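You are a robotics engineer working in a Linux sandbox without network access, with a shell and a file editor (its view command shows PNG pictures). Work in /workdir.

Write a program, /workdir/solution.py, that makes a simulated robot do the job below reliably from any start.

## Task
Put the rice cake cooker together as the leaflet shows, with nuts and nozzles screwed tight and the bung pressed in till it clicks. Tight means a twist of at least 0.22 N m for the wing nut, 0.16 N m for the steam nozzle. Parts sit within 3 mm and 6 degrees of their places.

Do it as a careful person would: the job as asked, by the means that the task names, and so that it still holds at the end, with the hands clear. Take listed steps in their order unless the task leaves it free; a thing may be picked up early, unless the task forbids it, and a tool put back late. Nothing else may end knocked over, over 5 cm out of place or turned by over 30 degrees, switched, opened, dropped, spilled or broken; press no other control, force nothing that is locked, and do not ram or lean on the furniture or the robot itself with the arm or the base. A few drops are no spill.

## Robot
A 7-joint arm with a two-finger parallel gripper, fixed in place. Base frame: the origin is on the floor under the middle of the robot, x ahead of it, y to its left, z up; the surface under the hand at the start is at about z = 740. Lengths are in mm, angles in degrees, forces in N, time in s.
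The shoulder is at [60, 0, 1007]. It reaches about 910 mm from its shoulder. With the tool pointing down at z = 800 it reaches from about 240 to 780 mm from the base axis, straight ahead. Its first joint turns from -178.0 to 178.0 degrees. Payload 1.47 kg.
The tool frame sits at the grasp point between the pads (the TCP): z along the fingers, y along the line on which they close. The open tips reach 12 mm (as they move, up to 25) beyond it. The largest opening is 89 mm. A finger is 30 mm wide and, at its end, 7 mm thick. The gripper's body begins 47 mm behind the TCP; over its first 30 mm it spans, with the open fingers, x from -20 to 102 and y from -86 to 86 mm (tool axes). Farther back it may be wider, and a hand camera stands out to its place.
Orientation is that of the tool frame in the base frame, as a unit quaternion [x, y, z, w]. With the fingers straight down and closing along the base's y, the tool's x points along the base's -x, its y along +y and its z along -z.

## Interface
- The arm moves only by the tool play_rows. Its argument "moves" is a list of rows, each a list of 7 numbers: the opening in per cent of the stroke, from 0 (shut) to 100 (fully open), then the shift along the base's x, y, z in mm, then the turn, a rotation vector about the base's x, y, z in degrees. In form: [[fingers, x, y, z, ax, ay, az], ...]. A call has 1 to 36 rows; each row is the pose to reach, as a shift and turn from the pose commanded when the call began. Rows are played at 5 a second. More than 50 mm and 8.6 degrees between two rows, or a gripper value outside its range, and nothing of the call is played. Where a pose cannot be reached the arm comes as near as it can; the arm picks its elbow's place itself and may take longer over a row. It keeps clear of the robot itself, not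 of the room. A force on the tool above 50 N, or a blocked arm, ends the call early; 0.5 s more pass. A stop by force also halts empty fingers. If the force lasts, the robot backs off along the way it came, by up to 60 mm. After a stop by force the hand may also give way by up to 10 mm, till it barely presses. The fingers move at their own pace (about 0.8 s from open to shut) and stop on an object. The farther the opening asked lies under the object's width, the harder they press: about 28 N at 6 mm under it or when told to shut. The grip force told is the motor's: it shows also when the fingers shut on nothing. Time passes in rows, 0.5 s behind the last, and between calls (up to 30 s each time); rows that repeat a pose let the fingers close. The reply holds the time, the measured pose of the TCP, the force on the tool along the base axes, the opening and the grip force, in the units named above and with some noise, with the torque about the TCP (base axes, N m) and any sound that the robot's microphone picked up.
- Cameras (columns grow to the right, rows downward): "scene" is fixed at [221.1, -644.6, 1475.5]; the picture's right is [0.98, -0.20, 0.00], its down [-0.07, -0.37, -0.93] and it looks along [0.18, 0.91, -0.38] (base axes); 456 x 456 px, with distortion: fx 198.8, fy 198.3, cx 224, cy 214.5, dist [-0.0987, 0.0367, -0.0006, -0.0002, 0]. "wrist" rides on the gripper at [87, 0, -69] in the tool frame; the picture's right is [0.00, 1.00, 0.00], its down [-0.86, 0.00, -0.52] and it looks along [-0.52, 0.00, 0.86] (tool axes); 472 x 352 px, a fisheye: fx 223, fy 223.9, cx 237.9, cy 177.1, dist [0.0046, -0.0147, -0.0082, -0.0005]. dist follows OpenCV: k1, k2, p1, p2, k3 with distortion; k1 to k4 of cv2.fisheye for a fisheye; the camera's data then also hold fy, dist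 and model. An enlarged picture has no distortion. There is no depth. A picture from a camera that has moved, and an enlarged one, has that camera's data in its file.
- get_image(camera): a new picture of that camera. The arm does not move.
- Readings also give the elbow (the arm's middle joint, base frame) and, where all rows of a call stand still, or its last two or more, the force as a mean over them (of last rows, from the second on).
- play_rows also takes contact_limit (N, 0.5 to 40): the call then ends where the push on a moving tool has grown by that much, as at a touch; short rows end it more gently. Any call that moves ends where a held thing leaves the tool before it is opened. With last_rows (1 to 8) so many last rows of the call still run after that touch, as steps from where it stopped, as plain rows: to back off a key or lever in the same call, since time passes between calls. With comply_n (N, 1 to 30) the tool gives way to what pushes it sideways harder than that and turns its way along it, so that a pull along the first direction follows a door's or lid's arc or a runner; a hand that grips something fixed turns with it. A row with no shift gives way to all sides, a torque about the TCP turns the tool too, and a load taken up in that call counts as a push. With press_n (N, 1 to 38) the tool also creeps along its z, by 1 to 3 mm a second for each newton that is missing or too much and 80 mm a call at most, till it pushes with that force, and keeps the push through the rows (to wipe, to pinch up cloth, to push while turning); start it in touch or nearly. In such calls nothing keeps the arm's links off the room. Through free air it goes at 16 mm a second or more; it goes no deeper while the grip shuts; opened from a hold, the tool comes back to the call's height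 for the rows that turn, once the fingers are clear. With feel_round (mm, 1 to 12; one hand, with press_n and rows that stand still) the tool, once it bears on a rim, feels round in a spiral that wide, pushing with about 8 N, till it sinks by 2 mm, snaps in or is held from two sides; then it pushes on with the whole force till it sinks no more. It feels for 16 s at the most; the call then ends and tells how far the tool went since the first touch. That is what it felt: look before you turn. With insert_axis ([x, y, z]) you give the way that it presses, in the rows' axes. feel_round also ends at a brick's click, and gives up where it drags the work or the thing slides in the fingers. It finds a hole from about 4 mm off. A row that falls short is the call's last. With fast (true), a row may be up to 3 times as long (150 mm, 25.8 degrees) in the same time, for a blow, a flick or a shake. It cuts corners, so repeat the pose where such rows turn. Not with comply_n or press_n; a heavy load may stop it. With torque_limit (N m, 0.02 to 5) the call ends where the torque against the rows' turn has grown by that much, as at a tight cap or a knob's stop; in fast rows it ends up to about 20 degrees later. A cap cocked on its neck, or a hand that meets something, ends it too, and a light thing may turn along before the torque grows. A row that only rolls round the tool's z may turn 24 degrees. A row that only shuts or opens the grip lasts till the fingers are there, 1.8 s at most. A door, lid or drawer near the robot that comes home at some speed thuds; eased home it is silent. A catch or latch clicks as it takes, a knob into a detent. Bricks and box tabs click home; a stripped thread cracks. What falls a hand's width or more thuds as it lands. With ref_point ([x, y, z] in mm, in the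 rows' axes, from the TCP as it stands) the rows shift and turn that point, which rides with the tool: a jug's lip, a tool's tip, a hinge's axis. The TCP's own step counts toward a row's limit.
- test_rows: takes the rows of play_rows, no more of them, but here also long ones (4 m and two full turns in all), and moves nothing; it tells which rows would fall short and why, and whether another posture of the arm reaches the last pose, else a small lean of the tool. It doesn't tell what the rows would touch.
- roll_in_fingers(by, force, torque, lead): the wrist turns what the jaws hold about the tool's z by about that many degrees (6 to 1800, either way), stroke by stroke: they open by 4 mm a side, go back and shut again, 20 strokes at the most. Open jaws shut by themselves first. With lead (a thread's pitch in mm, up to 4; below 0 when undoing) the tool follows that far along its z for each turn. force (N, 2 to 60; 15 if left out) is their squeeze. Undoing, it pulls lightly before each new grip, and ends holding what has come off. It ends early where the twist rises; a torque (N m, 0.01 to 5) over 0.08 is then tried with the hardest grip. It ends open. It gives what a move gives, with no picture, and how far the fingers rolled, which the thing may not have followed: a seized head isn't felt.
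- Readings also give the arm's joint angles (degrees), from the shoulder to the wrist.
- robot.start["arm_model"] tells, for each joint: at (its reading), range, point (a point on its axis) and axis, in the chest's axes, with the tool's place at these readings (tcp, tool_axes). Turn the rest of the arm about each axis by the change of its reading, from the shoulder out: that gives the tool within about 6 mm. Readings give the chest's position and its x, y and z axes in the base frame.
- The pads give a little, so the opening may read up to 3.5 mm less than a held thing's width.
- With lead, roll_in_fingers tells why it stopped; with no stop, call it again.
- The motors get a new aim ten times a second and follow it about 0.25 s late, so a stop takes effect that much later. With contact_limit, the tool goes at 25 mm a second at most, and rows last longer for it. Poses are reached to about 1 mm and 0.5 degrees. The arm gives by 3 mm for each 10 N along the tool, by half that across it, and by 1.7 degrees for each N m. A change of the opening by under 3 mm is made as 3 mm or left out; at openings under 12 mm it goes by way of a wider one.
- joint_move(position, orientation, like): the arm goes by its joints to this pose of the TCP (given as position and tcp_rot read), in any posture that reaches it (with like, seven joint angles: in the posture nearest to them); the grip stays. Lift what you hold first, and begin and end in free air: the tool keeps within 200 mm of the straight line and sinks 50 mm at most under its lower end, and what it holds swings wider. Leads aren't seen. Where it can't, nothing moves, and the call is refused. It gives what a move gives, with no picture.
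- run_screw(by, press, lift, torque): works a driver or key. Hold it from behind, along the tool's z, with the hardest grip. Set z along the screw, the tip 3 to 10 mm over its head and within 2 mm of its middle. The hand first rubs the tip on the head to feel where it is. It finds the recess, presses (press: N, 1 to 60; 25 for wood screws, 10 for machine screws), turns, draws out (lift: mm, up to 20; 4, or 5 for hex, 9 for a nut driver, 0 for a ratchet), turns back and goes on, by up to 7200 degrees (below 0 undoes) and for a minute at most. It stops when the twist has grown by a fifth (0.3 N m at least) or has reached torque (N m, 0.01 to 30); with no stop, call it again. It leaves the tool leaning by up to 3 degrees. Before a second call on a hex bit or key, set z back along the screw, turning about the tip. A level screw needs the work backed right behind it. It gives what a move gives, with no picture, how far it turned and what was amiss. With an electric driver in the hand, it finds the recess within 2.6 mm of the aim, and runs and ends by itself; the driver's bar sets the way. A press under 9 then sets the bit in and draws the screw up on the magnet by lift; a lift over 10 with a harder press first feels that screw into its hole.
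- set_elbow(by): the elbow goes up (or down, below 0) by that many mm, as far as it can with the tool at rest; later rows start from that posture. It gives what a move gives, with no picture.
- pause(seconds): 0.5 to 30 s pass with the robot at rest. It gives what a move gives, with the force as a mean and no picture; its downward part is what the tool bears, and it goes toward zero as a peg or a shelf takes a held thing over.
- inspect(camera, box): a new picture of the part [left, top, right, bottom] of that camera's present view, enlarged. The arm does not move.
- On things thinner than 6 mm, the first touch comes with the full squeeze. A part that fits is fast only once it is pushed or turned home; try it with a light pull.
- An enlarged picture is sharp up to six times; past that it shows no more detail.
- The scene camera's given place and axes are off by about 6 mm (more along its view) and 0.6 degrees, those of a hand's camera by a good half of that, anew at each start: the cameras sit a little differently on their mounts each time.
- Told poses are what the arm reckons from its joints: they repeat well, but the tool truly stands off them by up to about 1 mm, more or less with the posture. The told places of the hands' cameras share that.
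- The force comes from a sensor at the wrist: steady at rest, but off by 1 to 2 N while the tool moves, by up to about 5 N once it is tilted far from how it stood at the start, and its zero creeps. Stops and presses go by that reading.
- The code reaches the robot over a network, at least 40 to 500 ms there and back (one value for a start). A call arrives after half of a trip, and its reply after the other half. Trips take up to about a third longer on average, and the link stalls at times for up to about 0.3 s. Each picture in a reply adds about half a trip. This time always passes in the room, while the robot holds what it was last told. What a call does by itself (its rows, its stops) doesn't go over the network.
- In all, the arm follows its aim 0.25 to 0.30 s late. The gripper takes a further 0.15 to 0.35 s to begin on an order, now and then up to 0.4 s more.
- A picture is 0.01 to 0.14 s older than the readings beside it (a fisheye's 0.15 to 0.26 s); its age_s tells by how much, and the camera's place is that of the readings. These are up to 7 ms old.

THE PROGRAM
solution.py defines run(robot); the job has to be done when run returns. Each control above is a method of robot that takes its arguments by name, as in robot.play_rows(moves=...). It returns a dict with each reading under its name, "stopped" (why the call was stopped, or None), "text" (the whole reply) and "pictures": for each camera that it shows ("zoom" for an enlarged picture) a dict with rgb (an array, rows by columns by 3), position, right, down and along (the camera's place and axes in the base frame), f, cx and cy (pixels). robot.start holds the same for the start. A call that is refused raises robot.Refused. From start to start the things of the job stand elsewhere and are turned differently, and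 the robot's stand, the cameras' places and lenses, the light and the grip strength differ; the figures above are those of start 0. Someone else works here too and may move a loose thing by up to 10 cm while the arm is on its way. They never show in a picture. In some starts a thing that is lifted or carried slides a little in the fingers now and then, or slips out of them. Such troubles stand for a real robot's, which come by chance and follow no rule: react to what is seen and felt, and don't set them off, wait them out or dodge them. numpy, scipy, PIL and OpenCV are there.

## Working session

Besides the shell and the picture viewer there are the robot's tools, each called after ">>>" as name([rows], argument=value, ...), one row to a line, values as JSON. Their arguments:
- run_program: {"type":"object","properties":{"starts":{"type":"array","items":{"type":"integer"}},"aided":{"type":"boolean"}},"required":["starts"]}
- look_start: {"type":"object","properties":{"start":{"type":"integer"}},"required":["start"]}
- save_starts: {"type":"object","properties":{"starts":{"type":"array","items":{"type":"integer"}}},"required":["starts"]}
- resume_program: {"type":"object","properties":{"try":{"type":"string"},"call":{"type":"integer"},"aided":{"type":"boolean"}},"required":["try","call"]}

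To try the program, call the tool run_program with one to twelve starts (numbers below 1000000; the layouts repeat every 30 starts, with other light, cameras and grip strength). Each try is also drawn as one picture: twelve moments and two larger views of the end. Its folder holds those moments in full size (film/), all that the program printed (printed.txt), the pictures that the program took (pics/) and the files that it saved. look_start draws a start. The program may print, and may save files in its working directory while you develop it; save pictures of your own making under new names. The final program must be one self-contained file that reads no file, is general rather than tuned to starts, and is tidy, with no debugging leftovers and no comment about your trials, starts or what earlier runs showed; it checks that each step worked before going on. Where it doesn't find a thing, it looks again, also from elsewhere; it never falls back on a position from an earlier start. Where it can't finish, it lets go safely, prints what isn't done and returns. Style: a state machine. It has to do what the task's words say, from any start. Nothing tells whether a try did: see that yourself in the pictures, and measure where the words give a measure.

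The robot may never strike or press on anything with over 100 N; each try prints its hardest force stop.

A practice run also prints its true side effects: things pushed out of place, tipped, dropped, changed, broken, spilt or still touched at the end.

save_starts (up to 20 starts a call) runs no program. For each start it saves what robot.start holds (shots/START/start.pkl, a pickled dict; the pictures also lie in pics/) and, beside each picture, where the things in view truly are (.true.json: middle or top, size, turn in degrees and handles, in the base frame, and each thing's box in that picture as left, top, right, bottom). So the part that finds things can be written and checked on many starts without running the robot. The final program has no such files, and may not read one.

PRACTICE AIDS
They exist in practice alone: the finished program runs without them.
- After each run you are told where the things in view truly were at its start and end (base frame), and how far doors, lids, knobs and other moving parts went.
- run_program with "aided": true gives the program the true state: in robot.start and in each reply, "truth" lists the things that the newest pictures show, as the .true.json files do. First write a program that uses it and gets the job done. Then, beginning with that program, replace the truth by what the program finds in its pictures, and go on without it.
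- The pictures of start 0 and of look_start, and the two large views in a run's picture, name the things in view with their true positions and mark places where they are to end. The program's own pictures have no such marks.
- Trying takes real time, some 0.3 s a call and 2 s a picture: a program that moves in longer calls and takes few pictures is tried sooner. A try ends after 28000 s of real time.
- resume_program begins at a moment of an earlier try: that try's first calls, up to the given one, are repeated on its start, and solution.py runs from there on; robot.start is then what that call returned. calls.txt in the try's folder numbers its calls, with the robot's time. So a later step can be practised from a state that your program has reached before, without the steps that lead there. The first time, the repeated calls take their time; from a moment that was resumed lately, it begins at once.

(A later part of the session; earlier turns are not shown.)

```bash
cd /workdir; cat src/d_arm.py src/e_plan.py
```

```text
# ---------------------------------------------------------------- the arm

GIVE = 0.3  # How far the arm yields along the tool, per newton.
CLEAR_OF_WINGS = 56


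class Arm:
    """The robot's controls in terms of poses. It raises Trouble when a move is stopped or a held part is lost.

    pose is the measured pose of the tool, aim the commanded one, from which the rows count.
    """

    def __init__(self, robot):
        self.robot, self.kinematics, self.lens = robot, Kinematics(robot.start), Lens(robot.start)
        self.asked, self.held_width, self.aim = STROKE, None, np.eye(4)
        self.read(robot.start)

    def read(self, reply):
        self.reply, self.opening, self.joints = reply, reply["gripper_width"], np.array(reply["joint angles"], float)
        self.pose = shift(reply["position"])
        self.pose[:3, :3] = Rotation.from_quat(reply["tcp_rot"]).as_matrix()
        self.force = np.array(reply.get("mean force") or reply["contact_force"], float)
        self.twist = reply["moment"][2]
        stopped, load = reply.get("stopped"), max(0, np.linalg.norm(self.force) - 3)
        if stopped or not alike(self.pose, self.aim, 2.5 + load, 1.5 + load / 5):
            self.aim = self.pose
        if self.held_width and (self.opening < min(self.held_width / 2, 10) or "left the tool" in str(stopped)):
            self.held_width = None
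            raise Trouble("the part slipped out of the fingers")
        return stopped

    def row(self, offset=(0, 0, 0), rotation=(0, 0, 0), opening=None):
        opening = self.asked if opening is None else opening
        return [float(value) for value in (min(100, 100 * opening / STROKE), *offset, *rotation)]

    def play(self, rows, **options):
        """Plays the rows and returns why they were stopped, if they were."""
        reply = self.robot.play_rows(moves=rows, **options)
        self.aim = shift(rows[-1][1:4]) @ turn_about(place_of(self.aim), rows[-1][4:]) @ self.aim
        stopped = self.read(reply)
        if "press_n" in options:
            self.aim = shift(Z * (self.pose[2, 3] - GIVE * self.force[2] - self.aim[2, 3])) @ self.aim
        return stopped

    def row_at(self, pose):
        return self.row(place_of(pose) - place_of(self.aim), rotation_between(self.aim, pose))

    def rows_to(self, goal, pace):
        offset, rotation = place_of(goal) - place_of(self.aim), rotation_between(self.aim, goal)
        count = min(36, int(max(np.linalg.norm(offset) / pace, np.linalg.norm(rotation) / 7.5)) + 1)
        return [self.row(offset * share, rotation * share) for share in np.arange(1, count + 1) / count]

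    def arrive(self, goal, stopped):
        if stopped or not alike(self.pose, goal, 8, 4):
            raise Trouble(f"the arm was stopped: {stopped or 'it fell short'}")

    def move(self, goal, pace=25):
        """Goes through free air in a straight line."""
        stopped = self.play(self.rows_to(goal, pace))
        if not stopped and not alike(self.pose, goal, 2.5, 1.5):
            stopped = self.play(self.rows_to(goal, pace))
        self.arrive(goal, stopped)

    def feel(self, goal, force=4, pace=3):
        """Shifts slowly toward the goal and returns whether something was touched on the way."""
        start, way = self.aim, unit(place_of(goal) - place_of(self.aim))
        touched = bool(self.play(self.rows_to(goal, pace), contact_limit=force))
        if touched:
            self.aim = shift(way * (way @ (place_of(self.pose) - place_of(start)))) @ start
        return touched

    def follow(self, stops):
        """Goes at a walking pace, by rows, along the way that the joints take through the stops."""
        poses = [self.kinematics.forward(step)[0] for a, b in zip(stops, stops[1:]) for step in joint_steps(a, b, 0.4)]
        way = [self.aim]
        for pose, after in zip(poses, poses[1:]):
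            if not alike(way[-1], after, 24, 7.5):
                way.append(pose)
        way = way[1:] + poses[-1:]
        for piece in (way[k:k + 20] for k in range(0, len(way), 20)):
            self.arrive(piece[-1], self.play([self.row_at(pose) for pose in piece]))
        if abs(self.joints[2]) > 20:
            self.read(self.robot.set_elbow(by=200))

    def swing(self, start, end):
        """Goes briskly from one set of joint angles to another. What the robot refuses is halved, and at last done by rows."""
        goal = self.kinematics.forward(end)[0]
        try:
            reply = self.robot.joint_move(position=place_of(goal).tolist(), like=end.tolist(),
                                          orientation=Rotation.from_matrix(goal[:3, :3]).as_quat().tolist())
        except self.robot.Refused:
            if np.abs(end - start).max() < 30:
                return self.follow([start, end])
            self.swing(start, (start + end) / 2)
            return self.swing((start + end) / 2, end)
        self.aim = goal
        self.arrive(goal, self.read(reply))

    def open(self, opening):
        self.asked, self.held_width = min(opening, STROKE), None
        self.play([self.row()])

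    def shut(self, least, most):
        """Grips, and raises Trouble unless the fingers stopped between these widths."""
        for self.asked in (least - 3, 0) if least > 30 else (0,):
            self.play([self.row()] * 2)
            if not least < self.opening < most:
                raise Trouble(f"the fingers closed to {self.opening:.0f} mm")
        self.held_width = self.opening

    def screw(self, centre, angle, pitch, **options):
        """Turns clockwise round the upright line through centre, and sinks with the thread."""
        angles = np.linspace(0, angle, int(np.ceil(abs(angle) / 20)) + 1)[1:]
        point = place_of(self.aim)
        return self.play([self.row(apply(turn_about(centre, Z, -step), point) - point - Z * pitch * step / 360, -Z * step)
                          for step in angles], **options)

    def push_straight(self, force):
        """Pushes down, harder step by step, till a click. It holds its place, and at the full force rocks round it."""
        start, spot = self.aim, place_of(self.pose)
        for aside in [0 * Z] * 24 + list(circle(0 * Z, 1.5, 8)):
            step = (spot + aside - place_of(self.pose)) * (1, 1, 0) - Z * 1.2 * (self.force[2] < force)
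            if self.play([self.row(step)] * 2) or self.reply.get("heard"):
                break
        self.move(shift(Z * 2) @ start, pace=3)

    def wind_back(self):
        """Lets go of the wings, turns back by half a turn and grips again."""
        self.held_width = None
        self.grip_wings(180)

    def grip_wings(self, angle=0):
        """Turns anticlockwise with open fingers and shuts them. Pads that meet the wings' tips come again from farther round."""
        for turned in (angle, -60, -60):
            steps = np.linspace(0, turned, int(abs(turned) / 22.5 + 0.99) + 1)
            self.play([self.row(rotation=Z * step, opening=CLEAR_OF_WINGS) for step in (*steps, turned)] +
                      [self.row(rotation=Z * turned, opening=0)])
            if 2 < self.opening < 6.5:
                self.asked, self.held_width = 0, self.opening
                return
        raise Trouble("the fingers missed the wings")

    def picture(self, points=None):
        """An enlarged picture of these points, or of the whole view, taken at rest."""
        self.read(self.robot.pause(seconds=0.5))
        box = self.lens.box(self.pose, points)
        return Picture(self.robot.inspect(camera="wrist", box=box)["pictures"]["zoom"], self.lens, self.opening)


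def joint_steps(start, end, step=6):
    return np.linspace(start, end, int(np.abs(end - start).max() / step) + 2)


# ---------------------------------------------------------------- what is where, and where the arm can go

class Seat:
    """Where a part belongs in the drum's frame, and the part once it is there."""

    def __init__(self, kind, x, y, z):
        self.kind, self.place, self.thing = kind, np.array([x, y, z], float), None
        self.done, self.tight, self.reseats = False, False, 0


class Scene:
    """The loose parts, the drum with its seats in the leaflet's order, the leaflet and the table."""

    def __init__(self, kinematics):
        self.kinematics = kinematics
        self.loose, self.drum, self.leaflet, self.top, self.margins = [], None, None, None, None
        self.seats = [Seat(PLATE, 0, 0, 5), Seat(RING, 0, 0, 100), Seat(LID, 0, 0, 108),
                      *(Seat(NUT, *at, 112) for at in STUDS), *(Seat(NOZZLE, *at, 131) for at in SPIGOTS),
                      Seat(BUNG, *FILLER, 88), *(Seat(TUBE, *at, 145) for at in SPIGOTS)]

    @property
    def cooker(self):
        return [self.drum] * (self.drum is not None) + [seat.thing for seat in self.seats if seat.thing]

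    @property
    def card(self):
        return [self.leaflet] * (self.leaflet is not None)

    def next_seat(self):
        """The first seat that isn't done, or None. Both nuts go on before either is tightened."""
        seats = [seat for seat in self.seats if not seat.done]
        if seats and seats[0].kind is NUT:
            return min((seat for seat in seats if seat.kind is NUT), key=lambda seat: (seat.thing is not None, seat.tight))
        return seats[0] if seats else None

    def missing(self):
        """How many parts of each kind are not on the cooker."""
        return {kind: sum(seat.kind is kind and not seat.thing for seat in self.seats) for kind in SEARCH_ORDER}

    def in_reach(self, radius):
        return all(300 < flat(place_of(self.seat_pose(seat)) - SHOULDER) < radius for seat in self.seats)

    def inland(self, point):
        """How far the point is from the table's edges."""
        column, row = np.round(TABLE_GRID.cells(point)).astype(int)
        return self.margins[row, column]

    def note_table(self, pictures):
        self.top = table_top(pictures)
        self.margins = cv2.distanceTransform(self.top, cv2.DIST_L2, 5) * TABLE_GRID.cell
        self.leaflet = find_leaflet(pictures) or self.leaflet

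    @contextlib.contextmanager
    def without(self, thing):
        loose, self.loose = self.loose, [other for other in self.loose if other is not thing]
        yield
        self.loose = loose

    def move_cooker(self, move):
        for thing in self.cooker:
            thing.pose = move @ thing.pose

    def seat_pose(self, seat, spin=0.0):
        return self.drum.pose @ shift(seat.place) @ turn(Z, spin)

    def things(self, but=()):
        return [thing for thing in self.cooker + self.loose if thing not in but]

    def backdrop(self, but=()):
        """All that is not bare table in a picture, but for these things."""
        return self.things(but) + [Floor(self.top)] + self.card

    def room(self, but=()):
        return Room(self, self.things(but))


class Room:
    """A fixed set of obstacles against which poses and ways of the arm are tried."""
    COLUMN = (*SHOULDER[:2], 75, 0, 1100, -np.inf)

    def __init__(self, scene, things):
        self.leaflet, self.kinematics = scene.leaflet, scene.kinematics
        self.posts = np.vstack([self.COLUMN, *(thing.posts() for thing in things)])

    def distances(self, points, skip=0):
        low, high, posts = points.min(0) - 120, points.max(0) + 120, self.posts[skip:]
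        posts = posts[(posts[:, 4] > low[2]) & ((posts[:, :2] + posts[:, 2:3] > low[:2]) &
                                                (posts[:, :2] - posts[:, 2:3] < high[:2])).all(1)]
        x, y, radius, bottom, top, bore = posts.T
        out, z = np.hypot(points[:, :1] - x, points[:, 1:2] - y), points[:, 2:]
        gaps = np.maximum(np.maximum(out - radius, bore - out), np.maximum(z - top, bottom - 8 - z)).min(axis=1, initial=120)
        return gaps if self.leaflet is None else np.minimum(gaps, self.leaflet.distances(points) - 12)

    def gap(self, tool, opening, load=None):
        """The least distance from the hand, and from points that ride with it, to any obstacle."""
        hand = hand_points(opening)
        points = apply(tool, hand if load is None else np.vstack([hand, load]))
        return min(self.distances(points).min(), apply(tool, hand[hand[:, 2] < -40])[:, 2].min() - TABLE)

    def arm_gap(self, joints):
        """The same for the forearm, which bulges to one side, and the wrist."""
        tool, points, axes = self.kinematics.forward(joints)
        forearm = np.linspace(points[3], points[5], 6)
        centres = np.vstack([forearm, forearm[3:] - 45 * axes[5], apply(tool, [Z * -170, Z * -205, Z * -240])])
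        return min(self.distances(centres, skip=1).min(), centres[:, 2].min() - TABLE) - 52

    def gap_along(self, poses, opening, load=None):
        """The least gap on straight lines through the poses; below 0 if one of them is out of reach."""
        gap = min(self.gap(shift((place_of(b) - place_of(a)) * share) @ a, opening, load)
                  for a, b in zip(poses, poses[1:] + poses[-1:]) for share in (0, 0.5))
        for pose in (poses[0], poses[-1]) if gap > 0 else ():
            joints = self.kinematics.solve_safely(pose)
            gap = -1 if joints is None else min(gap, self.arm_gap(joints))
        return gap

    def route(self, joints, goal, opening, load=None):
        """Joint angles to pass on a free way from these ones to the goal, as low as there is one."""
        start, end = self.kinematics.forward(joints)[0], self.kinematics.solve(goal)
        if end is None:
            raise Trouble("a pose is out of reach")

        def gap(step):
            tool = self.kinematics.forward(step)[0]
            lowest = apply(tool, np.vstack([Z * 25] if load is None else [Z * 25, load]))[:, 2].min()
            return min(self.gap(tool, opening, load), self.arm_gap(step), lowest - TABLE)

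        def raised(pose, height):
            outward = heading(azimuth_of(place_of(pose))) * np.sign(400 - flat(place_of(pose) - SHOULDER))
            options = (self.kinematics.solve(shift(Z * height + outward * aside) @ pose) for aside in range(0, 240, 20))
            return list(itertools.islice((option for option in options if option is not None), 1 if height else 0))

        def legs(a, b):
            """Splits a swing that bulges far from the straight line."""
            ends = [place_of(self.kinematics.forward(step)[0]) for step in (a, (a + b) / 2, b)]
            bulge = ends[1] - (ends[0] + ends[2]) / 2
            straight = np.linalg.norm(bulge) < 150 and ends[1][2] > min(ends[0][2], ends[2][2]) - 25
            return [b] if straight else legs(a, (a + b) / 2) + legs((a + b) / 2, b)

        wanted, best = min(25, gap(joints) - 1, gap(end) - 1), (-np.inf, None)
        for up, down in sorted(itertools.product((0, 40, 90, 160, 240), repeat=2), key=sum):
            stops = [joints, *raised(start, up), *raised(goal, down), end]
            least = min(gap(step) for a, b in zip(stops, stops[1:]) for step in joint_steps(a, b))
            best = max(best, (least, stops), key=first)
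< truncated lines 299-345 >
... [near @ shift(Z * -55) if self.slanted else shift(Z * 55) @ near, near, tool]


def pinch(point, camera_side, lean, width, inset=None):
    """The tool's pose with its fingers' ends down to point. A lean over 0 raises the camera.

    The plumb line through point crosses the ends inset mm from their lower corner.
    """
    inset = 15 - 10 * min(1, abs(lean) / 20) if inset is None else inset
    pad = np.array([-np.sign(lean) * (15 - inset), 0, finger_reach(width)])
    return tool_pose(point + Z * inset * abs(np.sin(np.radians(lean))), camera_side, lean, camera_side) @ shift(-pad)


def upright_grasps(thing, leans):
    """Grasps from over a part's top, with leans that count from the part's own axis."""
    kind, outward = thing.kind, azimuth_of(thing.middle)
    level = Thing(kind, shift(place_of(thing.pose)) @ turn(Z, thing.yaw), thing.askew)
    sides = thing.yaw + np.array([90, 270]) if kind is NUT else outward + np.arange(0, 360, 15)
    for side, lean, wall in itertools.product(sides, leans, (-90, 90) if kind is RING else (0,)):
        width, opening, height = PLATE_SIDE_GRIP if lean > 50 else GRIPS[kind]
        point = place_of(thing.pose) + Z * height + (heading(side + wall) * 77.5 if wall else 0)
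        grasp = Grasp(level, pinch(point, side, lean, width), width, opening, abs(lean) / 2 + (lean < 0) * 3)
        grasp.cost += abs(wrap(side - outward)) / 60 + abs(wrap(side - thing.yaw, 180)) / 15 * (kind is LID)
        grasp.cost += angle_between((thing.pose @ grasp.on_part)[:3, 2], -Z) / 2 * thing.askew
        yield grasp


def lying_holds(thing, pairs):
    """For each pair of points on a lying part: the spot under their middle, the bearing across them, and their distance."""
    poses = [thing.pose] + [thing.pose @ turn_about(TUBE.middle, Y, 180)] * (thing.kind is TUBE)
    for pose, pair in itertools.product(poses, np.array(pairs)):
        (across, along), (run, rise) = pair.mean(0), np.subtract(*pair[::-1])
        if thing.tilt < 170:
            tops = [bearing(pose[:3, 2])]
        else:
            tops = thing.yaw + np.arange(0, 360, thing.kind.period or 45) if not rise else []
        for top in tops:
            spot = apply(pose, Z * along) * (1, 1, 0) + heading(top - 90) * across + Z * (TABLE + 0.5)
            yield spot, top + bearing((run, rise)), float(np.hypot(run, rise))


def stand_up_grasps(thing):
    """Grasps from over the upper end of a lying part, after which a lean of the tool stands it up."""
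    ways = STAND_UP[thing.kind][min(STAND_UP[thing.kind], key=lambda tilt: abs(tilt - thing.tilt))]
    for spot, side, width in lying_holds(thing, HOLDS[thing.kind][:1]):
        for rank, (lean, beyond) in enumerate(ways):
            yield Grasp(thing, pinch(spot + heading(side) * beyond, side, lean, width, 0), width, width + 12, 4 * rank)


def shifting_grasps(thing):
    """Grasps that only serve to carry a part to another place on the table; skew jaws turn it as they shut."""
    if not thing.lying:
        yield from upright_grasps(thing, LEANS + (60, 72) * (thing.kind is PLATE))
        return
    for rank, (spot, side, width) in enumerate(lying_holds(thing, HOLDS[thing.kind])):
        for flip, lean, skew in itertools.product((0, 180), LEANS, (0, 18, -18, 36, -36)):
            awkward = bool(rank) != bool(thing.rolled and lean)
            grasp = Grasp(thing, pinch(spot, side + flip + skew, lean, width), width, round(width + 12 + abs(skew) / 2),
                          abs(lean) / 8 + 5 * awkward + 10 * bool(skew) + abs(skew) / 4)
            grasp.widths = 12, grasp.opening - 3
            yield grasp


def clearing(scene, thing):
    """The shift that frees a part that is askew, by the way on which it digs least into other things."""
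    room, points, options = scene.room([thing]), apply(thing.pose, thing.kind.points), []
    away = heading(bearing(thing.middle - scene.drum.middle))
    for rank, way in enumerate((thing.pose[:3, 2], Z, unit(away + Z), unit(away + 0.1 * Z))):
        dug = 0
        for length in range(10, 170, 10):
            gap = room.distances(points + way * length).min()
            dug += min(gap, 0)
            if gap > 15 and length >= 30:
                break
        options.append((dug - 2 * rank, way * length))
    return max(options, key=first)[1]


def feasible(scene, thing, grasps):
    """Those of the grasps that can be made, the best first."""
    room, found = scene.room([thing]), []
    needed = min(3, room.distances(apply(thing.pose, thing.kind.points)).min() - 1)
    freed = shift(clearing(scene, thing)) if thing.askew else None
    for grasp in sorted(grasps, key=lambda grasp: grasp.cost):
        if len(found) > 5 and grasp.cost - 8 > found[5].cost:
            break
        tool = thing.pose @ grasp.on_part
        for grasp.slanted in (True, False) if tool[2, 2] > -0.99 else (False,):
            way = grasp.way_in(tool)
            gap = room.gap_along(way, grasp.opening)
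            if gap > 2 and thing.askew:
                leaves = room.gap_along([tool, freed @ tool], round(grasp.width)) > 2
            else:
                leaves = gap > 3 and min(room.distances(apply(pose, grasp.load)).min() for pose in way) > needed
            if leaves and apply(tool, hand_points(grasp.opening))[:, 2].min() > TABLE - 1:
                grasp.cost -= min(gap, 24) / 3
                found.append(grasp)
                break
    return sorted(found, key=lambda grasp: grasp.cost)


# ---------------------------------------------------------------- plans

class Plan:
    """A thing to move and where it goes: to its seat with a spin, or by a goal of the tool to a rest on the table."""

    def __init__(self, thing, grasp, spin=None, goal=None, rest=None):
        self.thing, self.grasp, self.spin, self.goal, self.rest = thing, grasp, spin, goal, rest


# How high over its seat a part's foot is clear of what it goes on.
ENTRY = {PLATE: 114, RING: 19, LID: 11, NUT: 7, NOZZLE: 7, BUNG: 11, TUBE: 26}
STAND_OFF = 15  # How far from the cooker's rim the fingers come down to push it.


def seat_way(scene, seat, grasp, spin):
    """The hover over a seat, a pose just short of entering, and the tool's pose with the part seated."""
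    tool = scene.seat_pose(seat, spin) @ grasp.on_part
    hovers = [shift(Z * (ENTRY[seat.kind] + height)) @ tool for height in (45, 30, 18, 8)]
    reachable = [pose for pose in hovers if scene.kinematics.solve_safely(pose) is not None]
    return [(reachable + hovers)[0], shift(Z * (ENTRY[seat.kind] + 4)) @ tool, tool]


def seat_spin(scene, seat, thing, grasp):
    """How to turn the part on its seat so that the hand has room to work, or None."""
    room = scene.room([thing, *(other for other in scene.cooker if other.kind not in (NUT, BUNG, TUBE))])
    outward = azimuth_of(place_of(scene.seat_pose(seat))) - scene.drum.yaw
    camera_side = bearing(grasp.on_part[:3, 0])
    if seat.kind is LID:
        sides = [camera_side, camera_side + 180]
    elif seat.kind in (NUT, NOZZLE):
        sides = [outward + 90]
    else:
        sides = outward + np.arange(0, 360, 30) if seat.kind in (PLATE, RING) else [0, 180]
    for side in sorted(sides, key=lambda side: abs(wrap(side - outward))):
        way = seat_way(scene, seat, grasp, side - camera_side)
        if seat.kind is RING and min(flat(apply(inverse(scene.drum.pose), place_of(way[2]))[:2] - at) for at in STUDS) < 55:
            continue
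        if room.gap_along(way, grasp.opening) > 3 and min(room.distances(apply(pose, grasp.load)).min() for pose in way[:2]) > 0:
            return side - camera_side
    return None


def ready(scene, thing):
    """Whether the part could be taken for its next step from where it rests."""
    return bool(feasible(scene, thing, stand_up_grasps(thing) if thing.lying else upright_grasps(thing, (0,))))


def free_spots(scene, thing, room):
    """Places on bare table for the thing: roomy, near it, and where it would stay in reach if it fell, first."""
    size, found = np.linalg.norm(thing.kind.points[:, :2], axis=1).max(), []
    for azimuth, radius in itertools.product(range(-WIDEST_AZIMUTH, WIDEST_AZIMUTH, 3), range(380, 690, 25)):
        spot = polar(azimuth, radius, TABLE)
        gap = room.distances(spot[None])[0] - size if scene.inland(spot) > size + 60 else 0
        if gap > (45 if size < 30 else 8):
            way = np.linspace(thing.middle, spot, 8)[1:]
            setting_out = thing.middle + heading(bearing(spot - thing.middle)) * 80
            safety = min(scene.inland(spot), 800 - radius, 200) + 2 * min(scene.inland(setting_out), 110)
            safety += min(*(flat(point - scene.drum.middle) for point in way), 180)
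            found.append((min(gap, 90) + safety / 2 - flat(spot - thing.middle) / 8, spot))
    return [spot for _, spot in sorted(found, key=first, reverse=True)]


def set_down(scene, thing, grasp, stand_up=False, away_from=None):
    """A plan that sets the thing down on free table, ready for its next step, or None."""
    room, held = scene.room([thing]), thing.pose @ grasp.on_part if thing.lying else grasp.on_part
    middle = apply(inverse(grasp.on_part), thing.kind.middle)
    for spot in free_spots(scene, thing, room):
        if flat(spot - thing.middle) < 60 and not stand_up or away_from is not None and flat(spot - away_from.middle) < 200:
            continue
        outward = azimuth_of(spot)
        if stand_up:
            tools = [tool_pose(spot, outward, 72 if thing.kind is TUBE else 62, outward)]
        else:
            tools = [turn(Z, outward + side - bearing(held[:3, 0])) @ held for side in (0, 50, -50, 100, -100, 150, -150)]
        for tool in tools:
            lowest = apply(tool, np.vstack([grasp.load, hand_points(grasp.width)]))[:, 2].min()
            tool = shift((spot - apply(tool, middle)) * (1, 1, 0) + Z * (TABLE - lowest)) @ tool
            if room.gap_along([shift(Z * 80) @ tool, tool], grasp.opening + 4) < (6 if stand_up else 12):
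                continue
            rest = tool @ inverse(grasp.on_part)
            rest = thing.kind.resting(place_of(rest), bearing(rest[:3, 1]) - 90) if stand_up else rest
            with scene.without(thing):
                if ready(scene, Thing(thing.kind, rest)):
                    return Plan(thing, grasp, goal=tool, rest=rest)
    return None


def transfers(scene, things, away_from=None):
    """Plans that stand one of the things up, and then plans that shift one."""
    for stand_up, thing in itertools.product((True, False), things):
        if thing.lying or not stand_up:
            for grasp in feasible(scene, thing, stand_up_grasps(thing) if stand_up else shifting_grasps(thing))[:3]:
                plan = set_down(scene, thing, grasp, stand_up, away_from)
                if plan:
                    yield plan


def takeable(scene, thing):
    return bool(feasible(scene, thing, shifting_grasps(thing)))


def shove(scene, way):
    """A plan that pushes the cooker by this shift, with the fingers' edges against its rim, or None."""
    drum, behind = scene.drum, bearing(-way)
    tall = scene.room([thing for thing in scene.cooker if thing.kind.big])
    for lean, side in itertools.product((0, -12, 12, -24, 24), (1, -1)):
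        corner = place_of(drum.pose) + heading(behind) * 85 + Z * 95
        tool = tool_pose(corner, behind + 90 - 90 * side, lean, behind) @ shift([15 * side, 0, -finger_reach(30)])
        start = shift(-STAND_OFF * unit(way)) @ tool
        if min(scene.room().gap_along([shift(Z * 50) @ start, start], 30), tall.gap(tool, 30),
               scene.room(scene.cooker).gap_along([tool, shift(way) @ tool, shift(way + Z * 40) @ tool], 30)) > 4:
            return Plan(drum, Grasp(drum, tool, 30, 30), goal=shift(way) @ tool)
    return None


def shoves(scene, stuck=None):
    """Plans that push the cooker, the shortest first, so that its seats are in reach and a stuck part can be taken."""
    room, points = scene.room(scene.cooker), np.vstack([points for thing in scene.cooker[:3] for points in thing.solids()])
    points = np.vstack([points, *(circle(place_of(scene.drum.pose) + Z * z, 72, 36) for z in (10, 25, 50))])
    needed = min(8, room.distances(points).min() - 2)
    for length, angle in itertools.product((35, 45, 70, 95), range(0, 360, 15)):
        way = heading(azimuth_of(scene.drum.middle) + 180 + wrap(angle)) * length
        if scene.inland(scene.drum.middle + way) > 100 and min(room.distances(points + way * share).min() for share in (0.3, 0.6, 1)) > needed:
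            plan = shove(scene, way)
            scene.move_cooker(shift(way))
            helps = plan and scene.in_reach(697) and (stuck is None or takeable(scene, stuck))
            scene.move_cooker(shift(-way))
            if helps:
                yield plan


def plans(scene, seat):
    """All ways on toward filling the seat, the most direct first; the later ones make room."""
    if seat.kind is NUT and not scene.in_reach(704):
        yield from shoves(scene)
        near = [thing for thing in scene.loose if flat(thing.middle - scene.drum.middle) < 200]
        yield from transfers(scene, sorted(near, key=lambda thing: flat(thing.middle - SHOULDER)), scene.drum)
        return
    things = [thing for thing in scene.loose if thing.kind is seat.kind]
    leans = (0,) if seat.kind in (NUT, NOZZLE, BUNG) else LEANS if seat.kind is LID else LEANS[:5]
    for lean, thing in itertools.product(leans, things):
        for grasp in [] if thing.lying else feasible(scene, thing, upright_grasps(thing, [lean]))[:4]:
            spin = seat_spin(scene, seat, thing, grasp)
            if spin is not None:
                yield Plan(thing, grasp, spin)
    yield from transfers(scene, things)
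    pairs = [(thing, other) for thing in things for other in scene.loose
             if other is not thing and not other.kind.big and flat(other.middle - thing.middle) < 170]
    pairs.sort(key=lambda pair: flat(pair[1].middle - pair[0].middle))
    for thing, other in pairs:
        with scene.without(other):
            frees = takeable(scene, thing)
        if frees:
            yield from transfers(scene, [other], thing)
    for thing in things:
        if flat(thing.middle - scene.drum.middle) < 240:
            yield from shoves(scene, thing)
    for thing, other in pairs:
        yield from transfers(scene, [other], thing)


def view_pose(scene, target, side, lean=0, distance=230, slant=0):
    """A pose from which the camera looks at the target from that side of the outward way, or None. A slant lowers it."""
    room, outward = scene.room(), azimuth_of(target)
    for farther, more in sorted(itertools.product((0, 40, 80, 120), (0, 10, 20, 30, -10)), key=lambda pair: pair[0] + 3 * abs(pair[1])):
        pose = tool_pose(target, outward + side, lean + more, outward) @ turn(Y, -slant)
        pose = pose @ shift(-CAMERA_PLACE - (distance + farther) * CAMERA_AXIS)
        if room.gap_along([pose], 40) > 30:
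            return pose
    return None
```

```bash
cd /workdir; sed -n 140,200p src/e_plan.py
```

```text
        wanted, best = min(25, gap(joints) - 1, gap(end) - 1), (-np.inf, None)
        for up, down in sorted(itertools.product((0, 40, 90, 160, 240), repeat=2), key=sum):
            stops = [joints, *raised(start, up), *raised(goal, down), end]
            least = min(gap(step) for a, b in zip(stops, stops[1:]) for step in joint_steps(a, b))
            best = max(best, (least, stops), key=first)
            if least >= wanted:
                break
        if best[0] < min(wanted, 5):
            raise Trouble("there is no free way for the arm")
        return [joints] + [stop for a, b in zip(best[1], best[1][1:]) for stop in legs(a, b)]


# ---------------------------------------------------------------- grasps

# For an upright part: the width between the pads, the opening on the way in, the height of the fingers' ends.
GRIPS = {PLATE: (19.5, 44, 73), RING: (15.3, 30, 1.5), LID: (21.6, 40, 12), NUT: (3.9, 24, 12.5),
         NOZZLE: (26, 37, 4), BUNG: (25.5, 40, 15), TUBE: (30, 46, 80)}
PLATE_SIDE_GRIP = (19.5, 29, 61)
# For a lying part: pairs of points for the pads, as (across, along) its axis. The first pair lies straight across.
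HOLDS = {NUT: [((-19.7, 15.7), (19.7, 15.7)), ((-8.5, 0), (17, 22.5)), ((8.5, 0), (-17, 22.5))],
         NOZZLE: [((-13, 7), (13, 7)), ((0, -1), (0, 40))], BUNG: [((-13, 19.5), (13, 19.5)), ((0, 0), (0, 30))],
         TUBE: [((-15, 90), (15, 90)), ((-15.5, 55), (15.5, 55))]}
# For standing it up from a tilt: the tool's leans, each with how far beyond that hold the fingers' lowest point goes.
STAND_UP = {NUT: {90: [(0, 4.5)], 119: [(-26, 6), (-12, 9)]}, NOZZLE: {101: [(-18, 19), (-10, 19)]},
            BUNG: {64: [(0, 4.5)], 90: [(-18, 10.5)]}, TUBE: {90: [(-18, 14)]}}
LEANS = (0, 12, -12, 24, -24, 36, 44)


class Grasp:
    """A way to hold a part: the tool's pose in the part's frame, the widths, and how the hand comes in."""

    def __init__(self, thing, tool, width, opening, cost=0.0):
        self.kind, self.on_part = thing.kind, inverse(thing.pose) @ tool
        self.width, self.opening, self.cost, self.slanted, self.straight = width, opening, cost, False, thing.askew
        self.widths = max(width - 4, width / 2), width + 2.5

    @property
    def load(self):
        return apply(inverse(self.on_part), self.kind.points)

    def follow(self, thing, seen):
        """Goes along with the part's shift and turn on the table, but not with its roll."""
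        move = shift(seen.middle - thing.middle) @ turn_about(thing.middle, Z, seen.yaw - thing.yaw)
        self.on_part = inverse(seen.pose) @ move @ thing.pose @ self.on_part

    def way_in(self, tool):
        """The hover, a pose with the fingers just over the part, and the tool's pose itself."""
        if self.straight:
            return [tool @ shift(Z * -back) for back in (90, 45, 0)]
        ends = apply(tool, hand_points(self.opening))[:, 2].min()
        near = shift(Z * (apply(tool, self.load)[:, 2].max() + 8 - ends)) @ tool
        return [near @ shift(Z * -55) if self.slanted else shift(Z * 55) @ near, near, tool]


def pinch(point, camera_side, lean, width, inset=None):
    """The tool's pose with its fingers' ends down to point. A lean over 0 raises the camera.

    The plumb line through point crosses the ends inset mm from their lower corner.
    """
    inset = 15 - 10 * min(1, abs(lean) / 20) if inset is None else inset
```

```bash
cd /workdir; sed -n 1,330p src/f_job.py
```

```text
# ---------------------------------------------------------------- the job

# The heights over its seat between which a part's foot may first meet what it goes on.
TOUCH = {PLATE: (-7, 9), RING: (-3, 6), LID: (-4, 4), NUT: (3, 14), NOZZLE: (1, 13), BUNG: (5, 17), TUBE: (-6, 5)}
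# The parts that are only laid on, and by how much shift and turn they may seem to be off their seats.
LAID_ON = {PLATE: (3, 3), RING: (1.6, 2), LID: (2.2, 2), TUBE: (3.5, 4)}
NUT_TWIST, NOZZLE_TWIST = 0.33, 0.25
PITCH = {NUT: 1.25, NOZZLE: 1.5}
LOW_CARRY = 32
MOST_TROUBLES, MOST_PLANS = 8, 40


class Job:
    """The state machine. Each state is a method that returns the next one, or None at the end."""

    def __init__(self, robot):
        self.arm = Arm(robot)
        self.scene = Scene(self.arm.kinematics)
        self.seat = self.plan = self.held = self.cocked = self.fallen = None
        self.pictures, self.doubtful, self.way_out = [], [], []
        self.calibrated, self.surveys, self.sweeps = False, 0, 0
        self.troubles = self.plans = self.passed_over = self.tries = 0

    def run(self, state):
        while state:
            try:
                state = state()
            except (Trouble, self.arm.robot.Refused) as trouble:
                print(f"Trouble in {state.__name__}: {trouble}")
                self.troubles += 1
                if self.troubles > MOST_TROUBLES:
                    state = self.give_up
                else:
                    state = self.survey if state == self.recover and not self.held else self.recover

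    # ---- helpers

    def travel(self, goal):
        """Goes round all obstacles to the goal, gently if something is held."""
        load, self.way_out = self.plan.grasp.load if self.held else None, []
        stops = self.scene.room([self.held]).route(self.arm.joints, goal, round(self.arm.opening), load)
        if self.held:
            return self.arm.follow(stops)
        for start, end in zip(stops, stops[1:]):
            self.arm.swing(start, end)

    def roomy(self, pose):
        """Whether the hand and what it holds are well clear of all things at that pose."""
        return self.scene.room([self.held]).gap(pose, round(self.arm.opening), self.plan.grasp.load) > 25

    def rise(self, height):
        """Lifts the hand straight up, as far as the reach allows."""
        for share in (1, 0.6, 0.35, 0.2):
            goal = shift(Z * height * share) @ self.arm.aim
            if self.arm.kinematics.solve_safely(goal, self.arm.joints) is not None:
                return self.arm.move(goal)

    def back_out(self):
        """Leaves a tight place along the way that led in."""
        for pose in self.way_out:
            if pose[2, 3] > self.arm.pose[2, 3] + 2:
                self.arm.move(pose, pace=18)

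    def view_cooker(self, views):
        drum, pictures = self.scene.drum, []
        tall = any(thing.kind is TUBE for thing in self.scene.cooker)
        for side, lean in views:
            pose = view_pose(self.scene, apply(drum.pose, Z * (185 if tall else 105)), side, lean, 280 if tall or abs(side) > 90 else 230)
            if pose is not None:
                self.travel(pose)
                pictures.append(self.arm.picture(np.vstack([circle(apply(drum.pose, Z * 105), 135, 16),
                                                            *(thing.solids()[0] for thing in self.scene.cooker)])))
        if not pictures:
            raise Trouble("there is no view of the cooker")
        return pictures

    def fit_cooker(self, pictures, reaches=(6, 4, 2.5, 1.5, 1)):
        """Corrects the cooker's pose and returns the share of its edges that were found."""
        others = [thing for thing in self.scene.loose if thing is not self.held]
        if self.held and self.held.kind is not RING:
            others.append(self.in_hand())
        return fit_edges(pictures, self.scene.cooker, others, ON_TABLE, reaches, self.scene.drum.pose.copy(),
                         calibrate=not self.calibrated)[0]

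    def fit_turned_cooker(self, pictures):
        """Fits the cooker from several clockwise turns round the present seat, as tightening may drag it along."""
        scene, fits = self.scene, []
        pivot, before = place_of(scene.seat_pose(self.seat)), scene.drum.pose
        for angle in range(0, -25, -4) if self.seat.kind in PITCH else [0]:
            scene.move_cooker(turn_about(pivot, Z, angle) @ before @ inverse(scene.drum.pose))
            fits.append((self.fit_cooker(pictures), scene.drum.pose))
        share, pose = max(fits, key=first)
        scene.move_cooker(pose @ inverse(scene.drum.pose))
        return share

    def sweep(self):
        """Pictures of the whole table, from other places each time."""
        radius, pictures = (480, 420, 530)[self.surveys % 3], []
        azimuths = np.linspace(-WIDEST_AZIMUTH, WIDEST_AZIMUTH, 7 + self.surveys % 2)
        nearest = np.argmin(np.abs(azimuths - azimuth_of(place_of(self.arm.pose))))
        self.surveys += 1
        self.arm.open(STROKE)
        for half in (azimuths[nearest:], azimuths[:nearest][::-1]):
            for azimuth in half:
                self.travel(tool_pose(polar(azimuth, radius, 1126), azimuth, 31, azimuth))
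                pictures.append(self.arm.picture())
                if pictures[-1].tones["wood"].mean() < 0.2:
                    break
        return pictures

    def big_part_missing(self):
        found = [thing.kind for thing in self.scene.loose]
        return any(kind.big and count > found.count(kind) for kind, count in self.scene.missing().items())

    def close_look(self, thing, reach):
        """The part as it is seen from here, or None if it is not about there."""
        size = thing.kind.radius + reach + 6
        picture = self.arm.picture(np.vstack([circle(thing.middle + Z * z, size, 12) for z in (-10, 10)]))
        share, seen = recognise([picture], thing, reach, self.scene.backdrop([thing]))
        return seen if share > (0.55 if thing.kind.radius < 50 else 0.3) else None

    def refind(self, thing, grasp):
        """Corrects a part's pose from close by, and returns whether the grasp still suits it."""
        seen = self.close_look(thing, 16)
        if not seen:
            raise Trouble(f"the {thing.kind.name} is not where it was")
        same = flat(seen.middle - thing.middle) < 7 and abs(wrap(seen.yaw - thing.yaw)) < 12 and abs(seen.tilt - thing.tilt) < 10
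        grasp.follow(thing, seen)
        thing.pose = seen.pose
        return same and self.scene.room([thing]).gap_along(grasp.way_in(thing.pose @ grasp.on_part), grasp.opening) > 0.5

    def in_hand(self):
        return Thing(self.plan.grasp.kind, self.arm.pose @ inverse(self.plan.grasp.on_part))

    def look_in_hand(self):
        """Corrects the grasp for what a big part has slid in the fingers."""
        points = np.vstack(self.in_hand().solids())
        picture = self.arm.picture(np.vstack([points + Z * 6, points - Z * 26]))
        share, seen = fit_held(picture, self.in_hand(), [thing for thing in self.scene.cooker if thing.kind is TUBE])
        if share > 0.4:
            self.plan.grasp.on_part = inverse(seen.pose) @ self.arm.pose

    def foot_height(self):
        """How far the held part's foot is over its seat."""
        return self.in_hand().pose[2, 3] - self.scene.seat_pose(self.seat)[2, 3]

    def mount(self):
        """Notes that the held part is now on the cooker."""
        self.seat.thing, self.held, self.way_out = self.held, None, []
        self.scene.loose.remove(self.seat.thing)
        self.note_pose()

    def unmount(self):
        self.scene.loose.append(self.seat.thing)
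        self.seat.thing, self.seat.done = None, False

    def tick_off(self):
        self.seat.done, self.troubles, self.plans = True, 0, 0

    def note_pose(self):
        """Notes how the part in the fingers is turned on its seat, and how high a nut still stands."""
        spin = self.plan.spin if self.seat.kind is LID else self.in_hand().yaw - self.scene.drum.yaw
        lift = max(0, self.foot_height()) * (self.seat.kind is NUT)
        self.seat.thing.pose = shift(Z * lift) @ self.scene.seat_pose(self.seat, spin)

    def reach_down(self, near, tool, grasp):
        """Feels its way down round a part. For a grip right over the table, the table itself is felt for."""
        open_gap, shut_gap = (apply(tool, hand_points(width))[:, 2].min() - TABLE for width in (grasp.opening, grasp.width))
        deeper = open_gap * (shut_gap < 1)
        self.arm.move(near)
        if self.arm.feel(shift(Z * -(deeper + 2 * bool(deeper))) @ tool, force=3):
            if self.arm.pose[2, 3] > tool[2, 3] - deeper + 3:
                raise Trouble("the fingers met something on the way down")
            self.arm.move(shift(Z * (open_gap - shut_gap + 0.3)) @ self.arm.aim)

    def take(self, near, tool, grasp):
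        self.reach_down(near, tool, grasp)
        self.arm.shut(*grasp.widths)

    def let_go(self):
        self.arm.open(self.plan.grasp.opening)
        self.rise(60)

    def put_down(self, goal):
        """Sets the held part on the table at that pose of the tool and lifts the open hand."""
        low, high = shift(Z * LOW_CARRY) @ goal, shift(Z * 80) @ goal
        self.travel(low if self.roomy(low) else high)
        self.way_out = [high]
        self.arm.move(shift(Z * 22) @ goal)
        self.arm.held_width = None
        if not self.arm.feel(shift(Z * -12) @ goal, force=3):
            raise Trouble("the table was not felt")
        self.arm.open(self.plan.grasp.opening + 4)
        self.held.pose, self.held = self.plan.rest, None
        self.back_out()

    # ---- states: finding things

    def survey(self):
        """Looks over the whole table."""
        self.pictures, self.sweeps = self.sweep(), 1
        self.scene.note_table(self.pictures)
        self.scene.loose = [thing for thing in self.scene.loose if not (self.fallen and thing.kind is self.fallen.kind)]
        return self.look_round if self.fallen else self.find_cooker

    def look_round(self):
        """Looks from all sides, and from well above it, at the place where a big part fell."""
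        scene, kind, pictures = self.scene, self.fallen.kind, []
        point = self.fallen.middle * (1, 1, 0) + Z * (TABLE + 70)
        self.arm.open(STROKE)
        for side, lean, slant in ((0, 25, 0), (50, 0, 10), (100, 0, 15), (150, 0, 10), (-150, 0, 10), (-100, 0, 15), (-50, 0, 10)):
            pose = view_pose(scene, point, side, lean, 380, slant)
            if pose is not None:
                self.travel(pose)
                pictures.append(self.arm.picture(np.vstack([circle(point + Z * z, 200, 16) for z in (-70, 70)])))
        share, seen = find_fallen(pictures, kind, point, scene.cooker, [Floor(scene.top), *scene.card]) if pictures else (0, None)
        plain = seen and alike(seen.pose, kind.resting(seen.middle, seen.yaw), 3, 3) and flat(seen.middle - scene.drum.middle) > 230
        self.fallen = seen if share > 0.45 and not plain else None
        scene.loose += [seen] * bool(self.fallen)
        return self.find_cooker

    def find_cooker(self):
        """Finds the cooker by its topmost disc, then fits it in close views, at first with the camera's mount."""
        scene, pictures = self.scene, self.pictures
        discs = [thing for thing in scene.cooker if thing.kind in (RING, LID)]
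        kind, foot = (discs[-1].kind, discs[-1].pose[2, 3]) if discs else (DRUM, TABLE)
        score, point = find_disc(pictures, kind, foot, [], scene.top)
        if not self.calibrated:
            if score < 0.5:
                raise Trouble("the drum is not in view")
            scene.drum = Thing(DRUM, DRUM.resting(point))
        elif score > 0.6 and flat(point - scene.drum.middle) > 10 and not self.fallen:
            scene.move_cooker(shift(point - place_of(scene.drum.pose)))
        self.arm.open(20)
        close = self.view_cooker([(0, 31), (80, 0), (-80, 0), (150, 0)])
        for reaches in ((14, 9, 6), (6, 4, 2.5, 1.5, 1)):
            if not self.fallen:
                match_yaw(close, scene.cooker)
            share = self.fit_cooker(close + best_views(pictures, scene.drum.middle + Z * 40, [], 3), reaches)
        if share < 0.35 and not self.fallen:
            if not self.calibrated:
                self.arm.lens.mount = np.zeros(6)
            raise Trouble("the cooker's edges are not where they should be")
        self.calibrated = True
        return self.take_stock

    def take_stock(self):
        """Finds the loose parts in the pictures of the table."""
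        scene, fallen = self.scene, [self.fallen] * bool(self.fallen)
        scene.note_table(self.pictures)
        counts = {**scene.missing(), **{thing.kind: 0 for thing in fallen}}
        found, self.doubtful = find_loose(self.pictures, counts, scene.cooker + scene.card + fallen, scene.top)
        scene.loose = fallen + found
        return self.look_closer

    def look_closer(self):
        """Looks from close by at the candidates that the survey left in doubt."""
        scene = self.scene
        while self.doubtful:
            guess = self.doubtful.pop(0)
            count = scene.missing()[guess.kind]
            if not guess.kind.big and self.big_part_missing():
                break
            poses = (view_pose(scene, guess.middle, side, 10, 130 + 2 * guess.kind.radius) for side in (0, 70, -70, 140, -140))
            for pose in itertools.islice((pose for pose in poses if pose is not None), 2):
                if is_new(guess, scene.loose, count):
                    self.travel(pose)
                    seen = self.close_look(guess, 25)
                    if seen and is_new(seen, scene.loose, count):
                        scene.loose.append(seen)
                        break
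        if len(scene.loose) < sum(scene.missing().values()) and self.sweeps < 2:
            self.pictures += self.sweep()
            self.sweeps += 1
            return self.take_stock
        return self.choose

    def check(self):
        """Looks at the cooker as it now stands, and at the part that was laid on it last."""
        scene, thing = self.scene, self.seat.thing
        self.arm.open(20)
        pictures = self.view_cooker([(60, 0), (-60, 0)])
        if self.fit_turned_cooker(pictures) < 0.35:
            raise Trouble("the cooker's edges are not where they should be")
        if thing and thing.kind in LAID_ON and not self.seat.done:
            share, seen = fit_seated(pictures, thing, scene.things([thing, scene.drum]))
            if share < 0.4:
                self.unmount()
                self.fallen = thing if thing.kind.big else None
                raise Trouble(f"the {thing.kind.name} is not on its seat")
            if not alike(seen.pose, thing.pose, *LAID_ON[thing.kind]) and self.seat.reseats < 3:
                self.cocked = seen.pose
                return self.reseat
            self.tick_off()
        return self.choose

    def choose(self):
        """Takes the first seat that isn't done, and the next move toward it."""
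        scene = self.scene
        self.seat = scene.next_seat()
        self.plans += 1
        if self.seat is None:
            return self.finish
        if self.plans > MOST_PLANS:
            return self.give_up
        if self.seat.thing:
            return self.check if self.seat.kind in LAID_ON else self.regrip
        if not any(thing.kind is self.seat.kind for thing in scene.loose):
            if self.seat.kind.big and self.troubles % 2:
                self.fallen = Thing(self.seat.kind, scene.drum.pose)
            raise Trouble(f"no {self.seat.kind.name} was found")
        options = list(itertools.islice(plans(scene, self.seat), 1 + self.passed_over))
        if not options:
            raise Trouble(f"there is no way to take the {self.seat.kind.name}")
        self.plan = options[-1]
        return self.push_cooker if self.plan.thing is scene.drum else self.pick

    # ---- states: moving parts

    def pick(self):
        """Comes in over the part, looks at it twice on the way, grips it and lifts it."""
        thing, grasp = self.plan.thing, self.plan.grasp
        self.arm.open(grasp.opening)
        self.travel(grasp.way_in(thing.pose @ grasp.on_part)[0])
        self.way_out = [self.arm.aim]
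        if thing.askew:
            return self.free_part
        if not self.refind(thing, grasp):
```

```bash
cd /workdir; sed -n 330,580p src/f_job.py
```

```text
        if not self.refind(thing, grasp):
            return self.choose
        self.arm.move(grasp.way_in(thing.pose @ grasp.on_part)[1])
        if not self.refind(thing, grasp):
            self.back_out()
            return self.choose
        hover, near, tool = grasp.way_in(thing.pose @ grasp.on_part)
        self.way_out = [near, hover]
        self.take(near, tool, grasp)
        self.held, self.passed_over, low = thing, 0, shift(Z * LOW_CARRY) @ tool
        if self.roomy(low):
            self.way_out = [low]
        self.back_out()
        return self.transfer if self.plan.goal is not None else self.carry

    def free_part(self):
        """Grips a part that is askew and draws it clear of what it lies on."""
        thing, grasp = self.plan.thing, self.plan.grasp
        _, near, tool = grasp.way_in(thing.pose @ grasp.on_part)
        self.take(near, tool, grasp)
        if self.arm.feel(shift(clearing(self.scene, thing)) @ self.arm.aim, force=12, pace=5):
            self.arm.move(tool)
            raise Trouble(f"the {thing.kind.name} is caught")
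        self.held, self.fallen, self.way_out, self.passed_over, thing.askew = thing, None, [], 0, False
        return self.transfer if self.plan.goal is not None else self.carry

    def transfer(self):
        self.put_down(self.plan.goal)
        return self.choose

    def carry(self):
        """Brings the part over its seat, and looks where the cooker is if the part leaves it in view."""
        scene, self.tries = self.scene, 0
        self.travel(seat_way(scene, self.seat, self.plan.grasp, self.plan.spin)[0])
        self.way_out = [self.arm.aim]
        if self.held.kind not in (PLATE, LID):
            picture = self.arm.picture(circle(apply(scene.drum.pose, Z * 110), 125, 16))
            if self.fit_cooker([picture], (4, 2.5, 1.5, 1)) < 0.25:
                raise Trouble("the cooker is not where it was")
        return self.insert

    def insert(self):
        """Lowers the part until it is felt; each further try is a little to one side."""
        kind = self.seat.kind
        low, high = TOUCH[kind]
        step = 1 if kind is LID else 2
        offsets = [0 * Z, 0 * Z, *circle(0 * Z, step, 5), *circle(0 * Z, 2 * step, 7)]
        if self.tries == len(offsets):
            raise Trouble(f"the {kind.name} does not go onto its seat")
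        if kind.radius > 50:
            self.look_in_hand()
        _, near, tool = (shift(offsets[self.tries]) @ pose for pose in seat_way(self.scene, self.seat, self.plan.grasp, self.plan.spin))
        self.tries += 1
        self.arm.move(shift(Z * max(4, self.arm.aim[2, 3] - near[2, 3])) @ near)
        touched = self.arm.feel(shift(Z * 4) @ near, force=4, pace=5) or self.arm.feel(shift(Z * low) @ tool, force=3, pace=2)
        if touched and self.foot_height() < high:
            return {NUT: self.start_thread, NOZZLE: self.start_thread, BUNG: self.press}.get(kind, self.release)
        self.arm.move(shift(Z * 4) @ near)
        return self.insert

    def release(self):
        self.mount()
        self.let_go()
        return self.check

    def reseat(self):
        """Lifts a part that sits askew off its seat, to put it on again."""
        thing, grasp = self.seat.thing, self.plan.grasp
        self.seat.reseats += 1
        if thing.kind is RING:
            grasp.on_part[2, 3] += 4.5 - apply(grasp.on_part, hand_points(grasp.width))[:, 2].min()
        tool = self.cocked @ grasp.on_part
        self.arm.open(grasp.opening)
        self.travel(tool @ shift(Z * -60))
        self.way_out = [tool @ shift(Z * -(ENTRY[thing.kind] + 10))]
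        self.take(tool @ shift(Z * -35), tool, grasp)
        self.unmount()
        self.held, self.tries = thing, 0
        self.back_out()
        return self.insert

    def push_cooker(self):
        """Pushes the cooker over the table by its rim."""
        arm, tool = self.arm, self.scene.drum.pose @ self.plan.grasp.on_part
        back = shift(STAND_OFF * unit(place_of(tool) - place_of(self.plan.goal)))
        arm.open(self.plan.grasp.opening)
        self.travel(shift(Z * 50) @ back @ tool)
        if arm.feel(back @ tool):
            raise Trouble("the fingers met something on the way down")
        arm.feel(self.plan.goal, force=12)
        self.scene.move_cooker(arm.aim @ inverse(tool))
        arm.move(back @ arm.aim)
        self.rise(60)
        return self.survey

    # ---- states: fastening

    def start_thread(self):
        """Gives the first half turn, and tries by a light pull whether the thread has taken."""
        arm = self.arm
        arm.screw(place_of(arm.aim @ inverse(self.plan.grasp.on_part)), 180, PITCH[self.seat.kind], torque_limit=0.1, press_n=4)
        turned_on = arm.aim
        if not arm.feel(shift(Z * 4) @ turned_on, force=2.5, pace=0.4):
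            arm.move(shift(Z * 6) @ arm.aim)
            arm.screw(place_of(arm.aim), -170, 0)
            return self.insert
        self.mount()
        arm.move(turned_on)
        return self.run_nut if self.seat.kind is NUT else self.roll_nozzle

    def regrip(self):
        """Takes hold of a part that is on the cooker but not yet fast."""
        thing = self.seat.thing
        outward = azimuth_of(thing.middle)
        grasp = min(upright_grasps(thing, [0]), key=lambda grasp: abs(wrap(
            bearing((thing.pose @ grasp.on_part)[:3, 0]) - (outward + 60 if thing.kind is NUT else self.scene.drum.yaw),
            360 if thing.kind is NUT else 180)) + grasp.cost)
        self.plan = Plan(thing, grasp)
        tool = thing.pose @ grasp.on_part
        self.arm.open(CLEAR_OF_WINGS if thing.kind is NUT else grasp.opening)
        self.travel(shift(Z * 20) @ tool)
        self.reach_down(shift(Z * 20) @ tool, tool, grasp)
        if thing.kind is NUT:
            self.arm.grip_wings()
            return self.tighten_nut if self.seat.tight else self.run_nut
        self.arm.shut(*grasp.widths)
        return self.roll_nozzle if thing.kind is NOZZLE else self.press

    def run_nut(self):
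        """Runs the nut down by half turns. The first nut stays slack, so that it cannot lever the lid up."""
        nuts = [seat for seat in self.scene.seats if seat.kind is NUT]
        alone = not all(seat.thing for seat in nuts)
        for _ in range(9 if alone else 16):
            if self.arm.joints[6] > -20:
                self.arm.wind_back()
            seated = self.arm.screw(place_of(self.arm.aim), 180, PITCH[NUT], torque_limit=0.1)
            self.note_pose()
            if seated:
                break
        else:
            if not alone:
                raise Trouble("the wing nut turns and turns")
        if not alone:
            return self.tighten_nut
        self.let_go()
        return self.check

    def tighten_nut(self):
        """Turns on in small steps. Tightening one nut can ease the other, so the first one gets a second round."""
        twists = []
        while len(twists) < 120:
            if self.arm.joints[6] > 160:
                self.arm.wind_back()
            self.arm.screw(place_of(self.arm.aim), 3, PITCH[NUT])
            twists.append(self.arm.twist)
            if twists[-1] > NUT_TWIST or len(twists) > 3 and min(twists[-4:]) > 0.26:
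                break
        else:
            raise Trouble("the wing nut does not get tight")
        self.note_pose()
        self.let_go()
        if any(seat.tight for seat in self.scene.seats if seat is not self.seat):
            self.tick_off()
        self.seat.tight = True
        return self.check

    def roll_nozzle(self):
        arm = self.arm
        arm.held_width = None
        arm.read(arm.robot.roll_in_fingers(by=400, force=60, torque=NOZZLE_TWIST, lead=PITCH[NOZZLE]))
        for _ in range(2):
            stopped = arm.read(arm.robot.roll_in_fingers(by=1440, force=60, torque=NOZZLE_TWIST, lead=PITCH[NOZZLE]))
            if stopped and "torque asked" in stopped:
                break
        else:
            raise Trouble("the steam nozzle does not get tight")
        self.let_go()
        self.tick_off()
        return self.check

    def press(self):
        """Presses the bung into the filler as hard as the grip can bear."""
        arm = self.arm
        for force in (8, 14, 18, 21):
            arm.play([arm.row()] * 8, press_n=force, comply_n=2)
            if arm.reply.get("heard"):
                break
        arm.play([arm.row()] * 8, press_n=2)
        if self.held:
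            self.mount()
        arm.open(self.plan.grasp.opening)
        self.rise(35)
        return self.push_home

    def push_home(self):
        """Feels with the shut fingers how high the bung stands, and pushes on its top until it is home."""
        arm, top = self.arm, self.seat.thing.pose[2, 3] + 2 * BUNG.middle[2]
        home = shift(Z * (top + finger_reach(0) - arm.aim[2, 3])) @ arm.aim
        self.way_out = [shift(Z * 40) @ home]
        arm.open(0)
        for _ in range(4):
            if not arm.feel(shift(Z * -4) @ home, force=3, pace=2):
                self.unmount()
                raise Trouble("the bung is not in the filler")
            if arm.pose[2, 3] < home[2, 3] + 2.8:
                self.back_out()
                self.tick_off()
                return self.check
            arm.push_straight(33)
            arm.move(shift(Z * 14) @ home)
        raise Trouble("the bung did not click")

    # ---- states: ending and mending

    def recover(self):
        """Puts down what is held, clears the hand and looks again."""
        self.passed_over = self.troubles // 2
        if self.held and self.arm.held_width:
            self.back_out()
            thing, grasp = self.held, self.plan.grasp
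            self.plan = set_down(self.scene, thing, grasp) or Plan(thing, grasp, goal=thing.pose @ grasp.on_part, rest=thing.pose)
            self.put_down(self.plan.goal)
            return self.survey
        if self.held and self.held.kind.big:
            self.fallen = self.in_hand()
        self.held = None
        self.arm.open(max(self.arm.opening + 8, self.plan.grasp.opening if self.plan else 0))
        if self.way_out:
            self.back_out()
        else:
            self.rise(70)
        return self.survey

    def give_up(self):
        try:
            self.recover()
        except (Trouble, self.arm.robot.Refused) as trouble:
            print(f"The hand could not be cleared: {trouble}")
        print("Not done:", ", ".join(seat.kind.name for seat in self.scene.seats if not seat.done))

    def finish(self):
        print("The cooker is together.")


def run(robot):
    job = Job(robot)
    job.run(job.survey)
```

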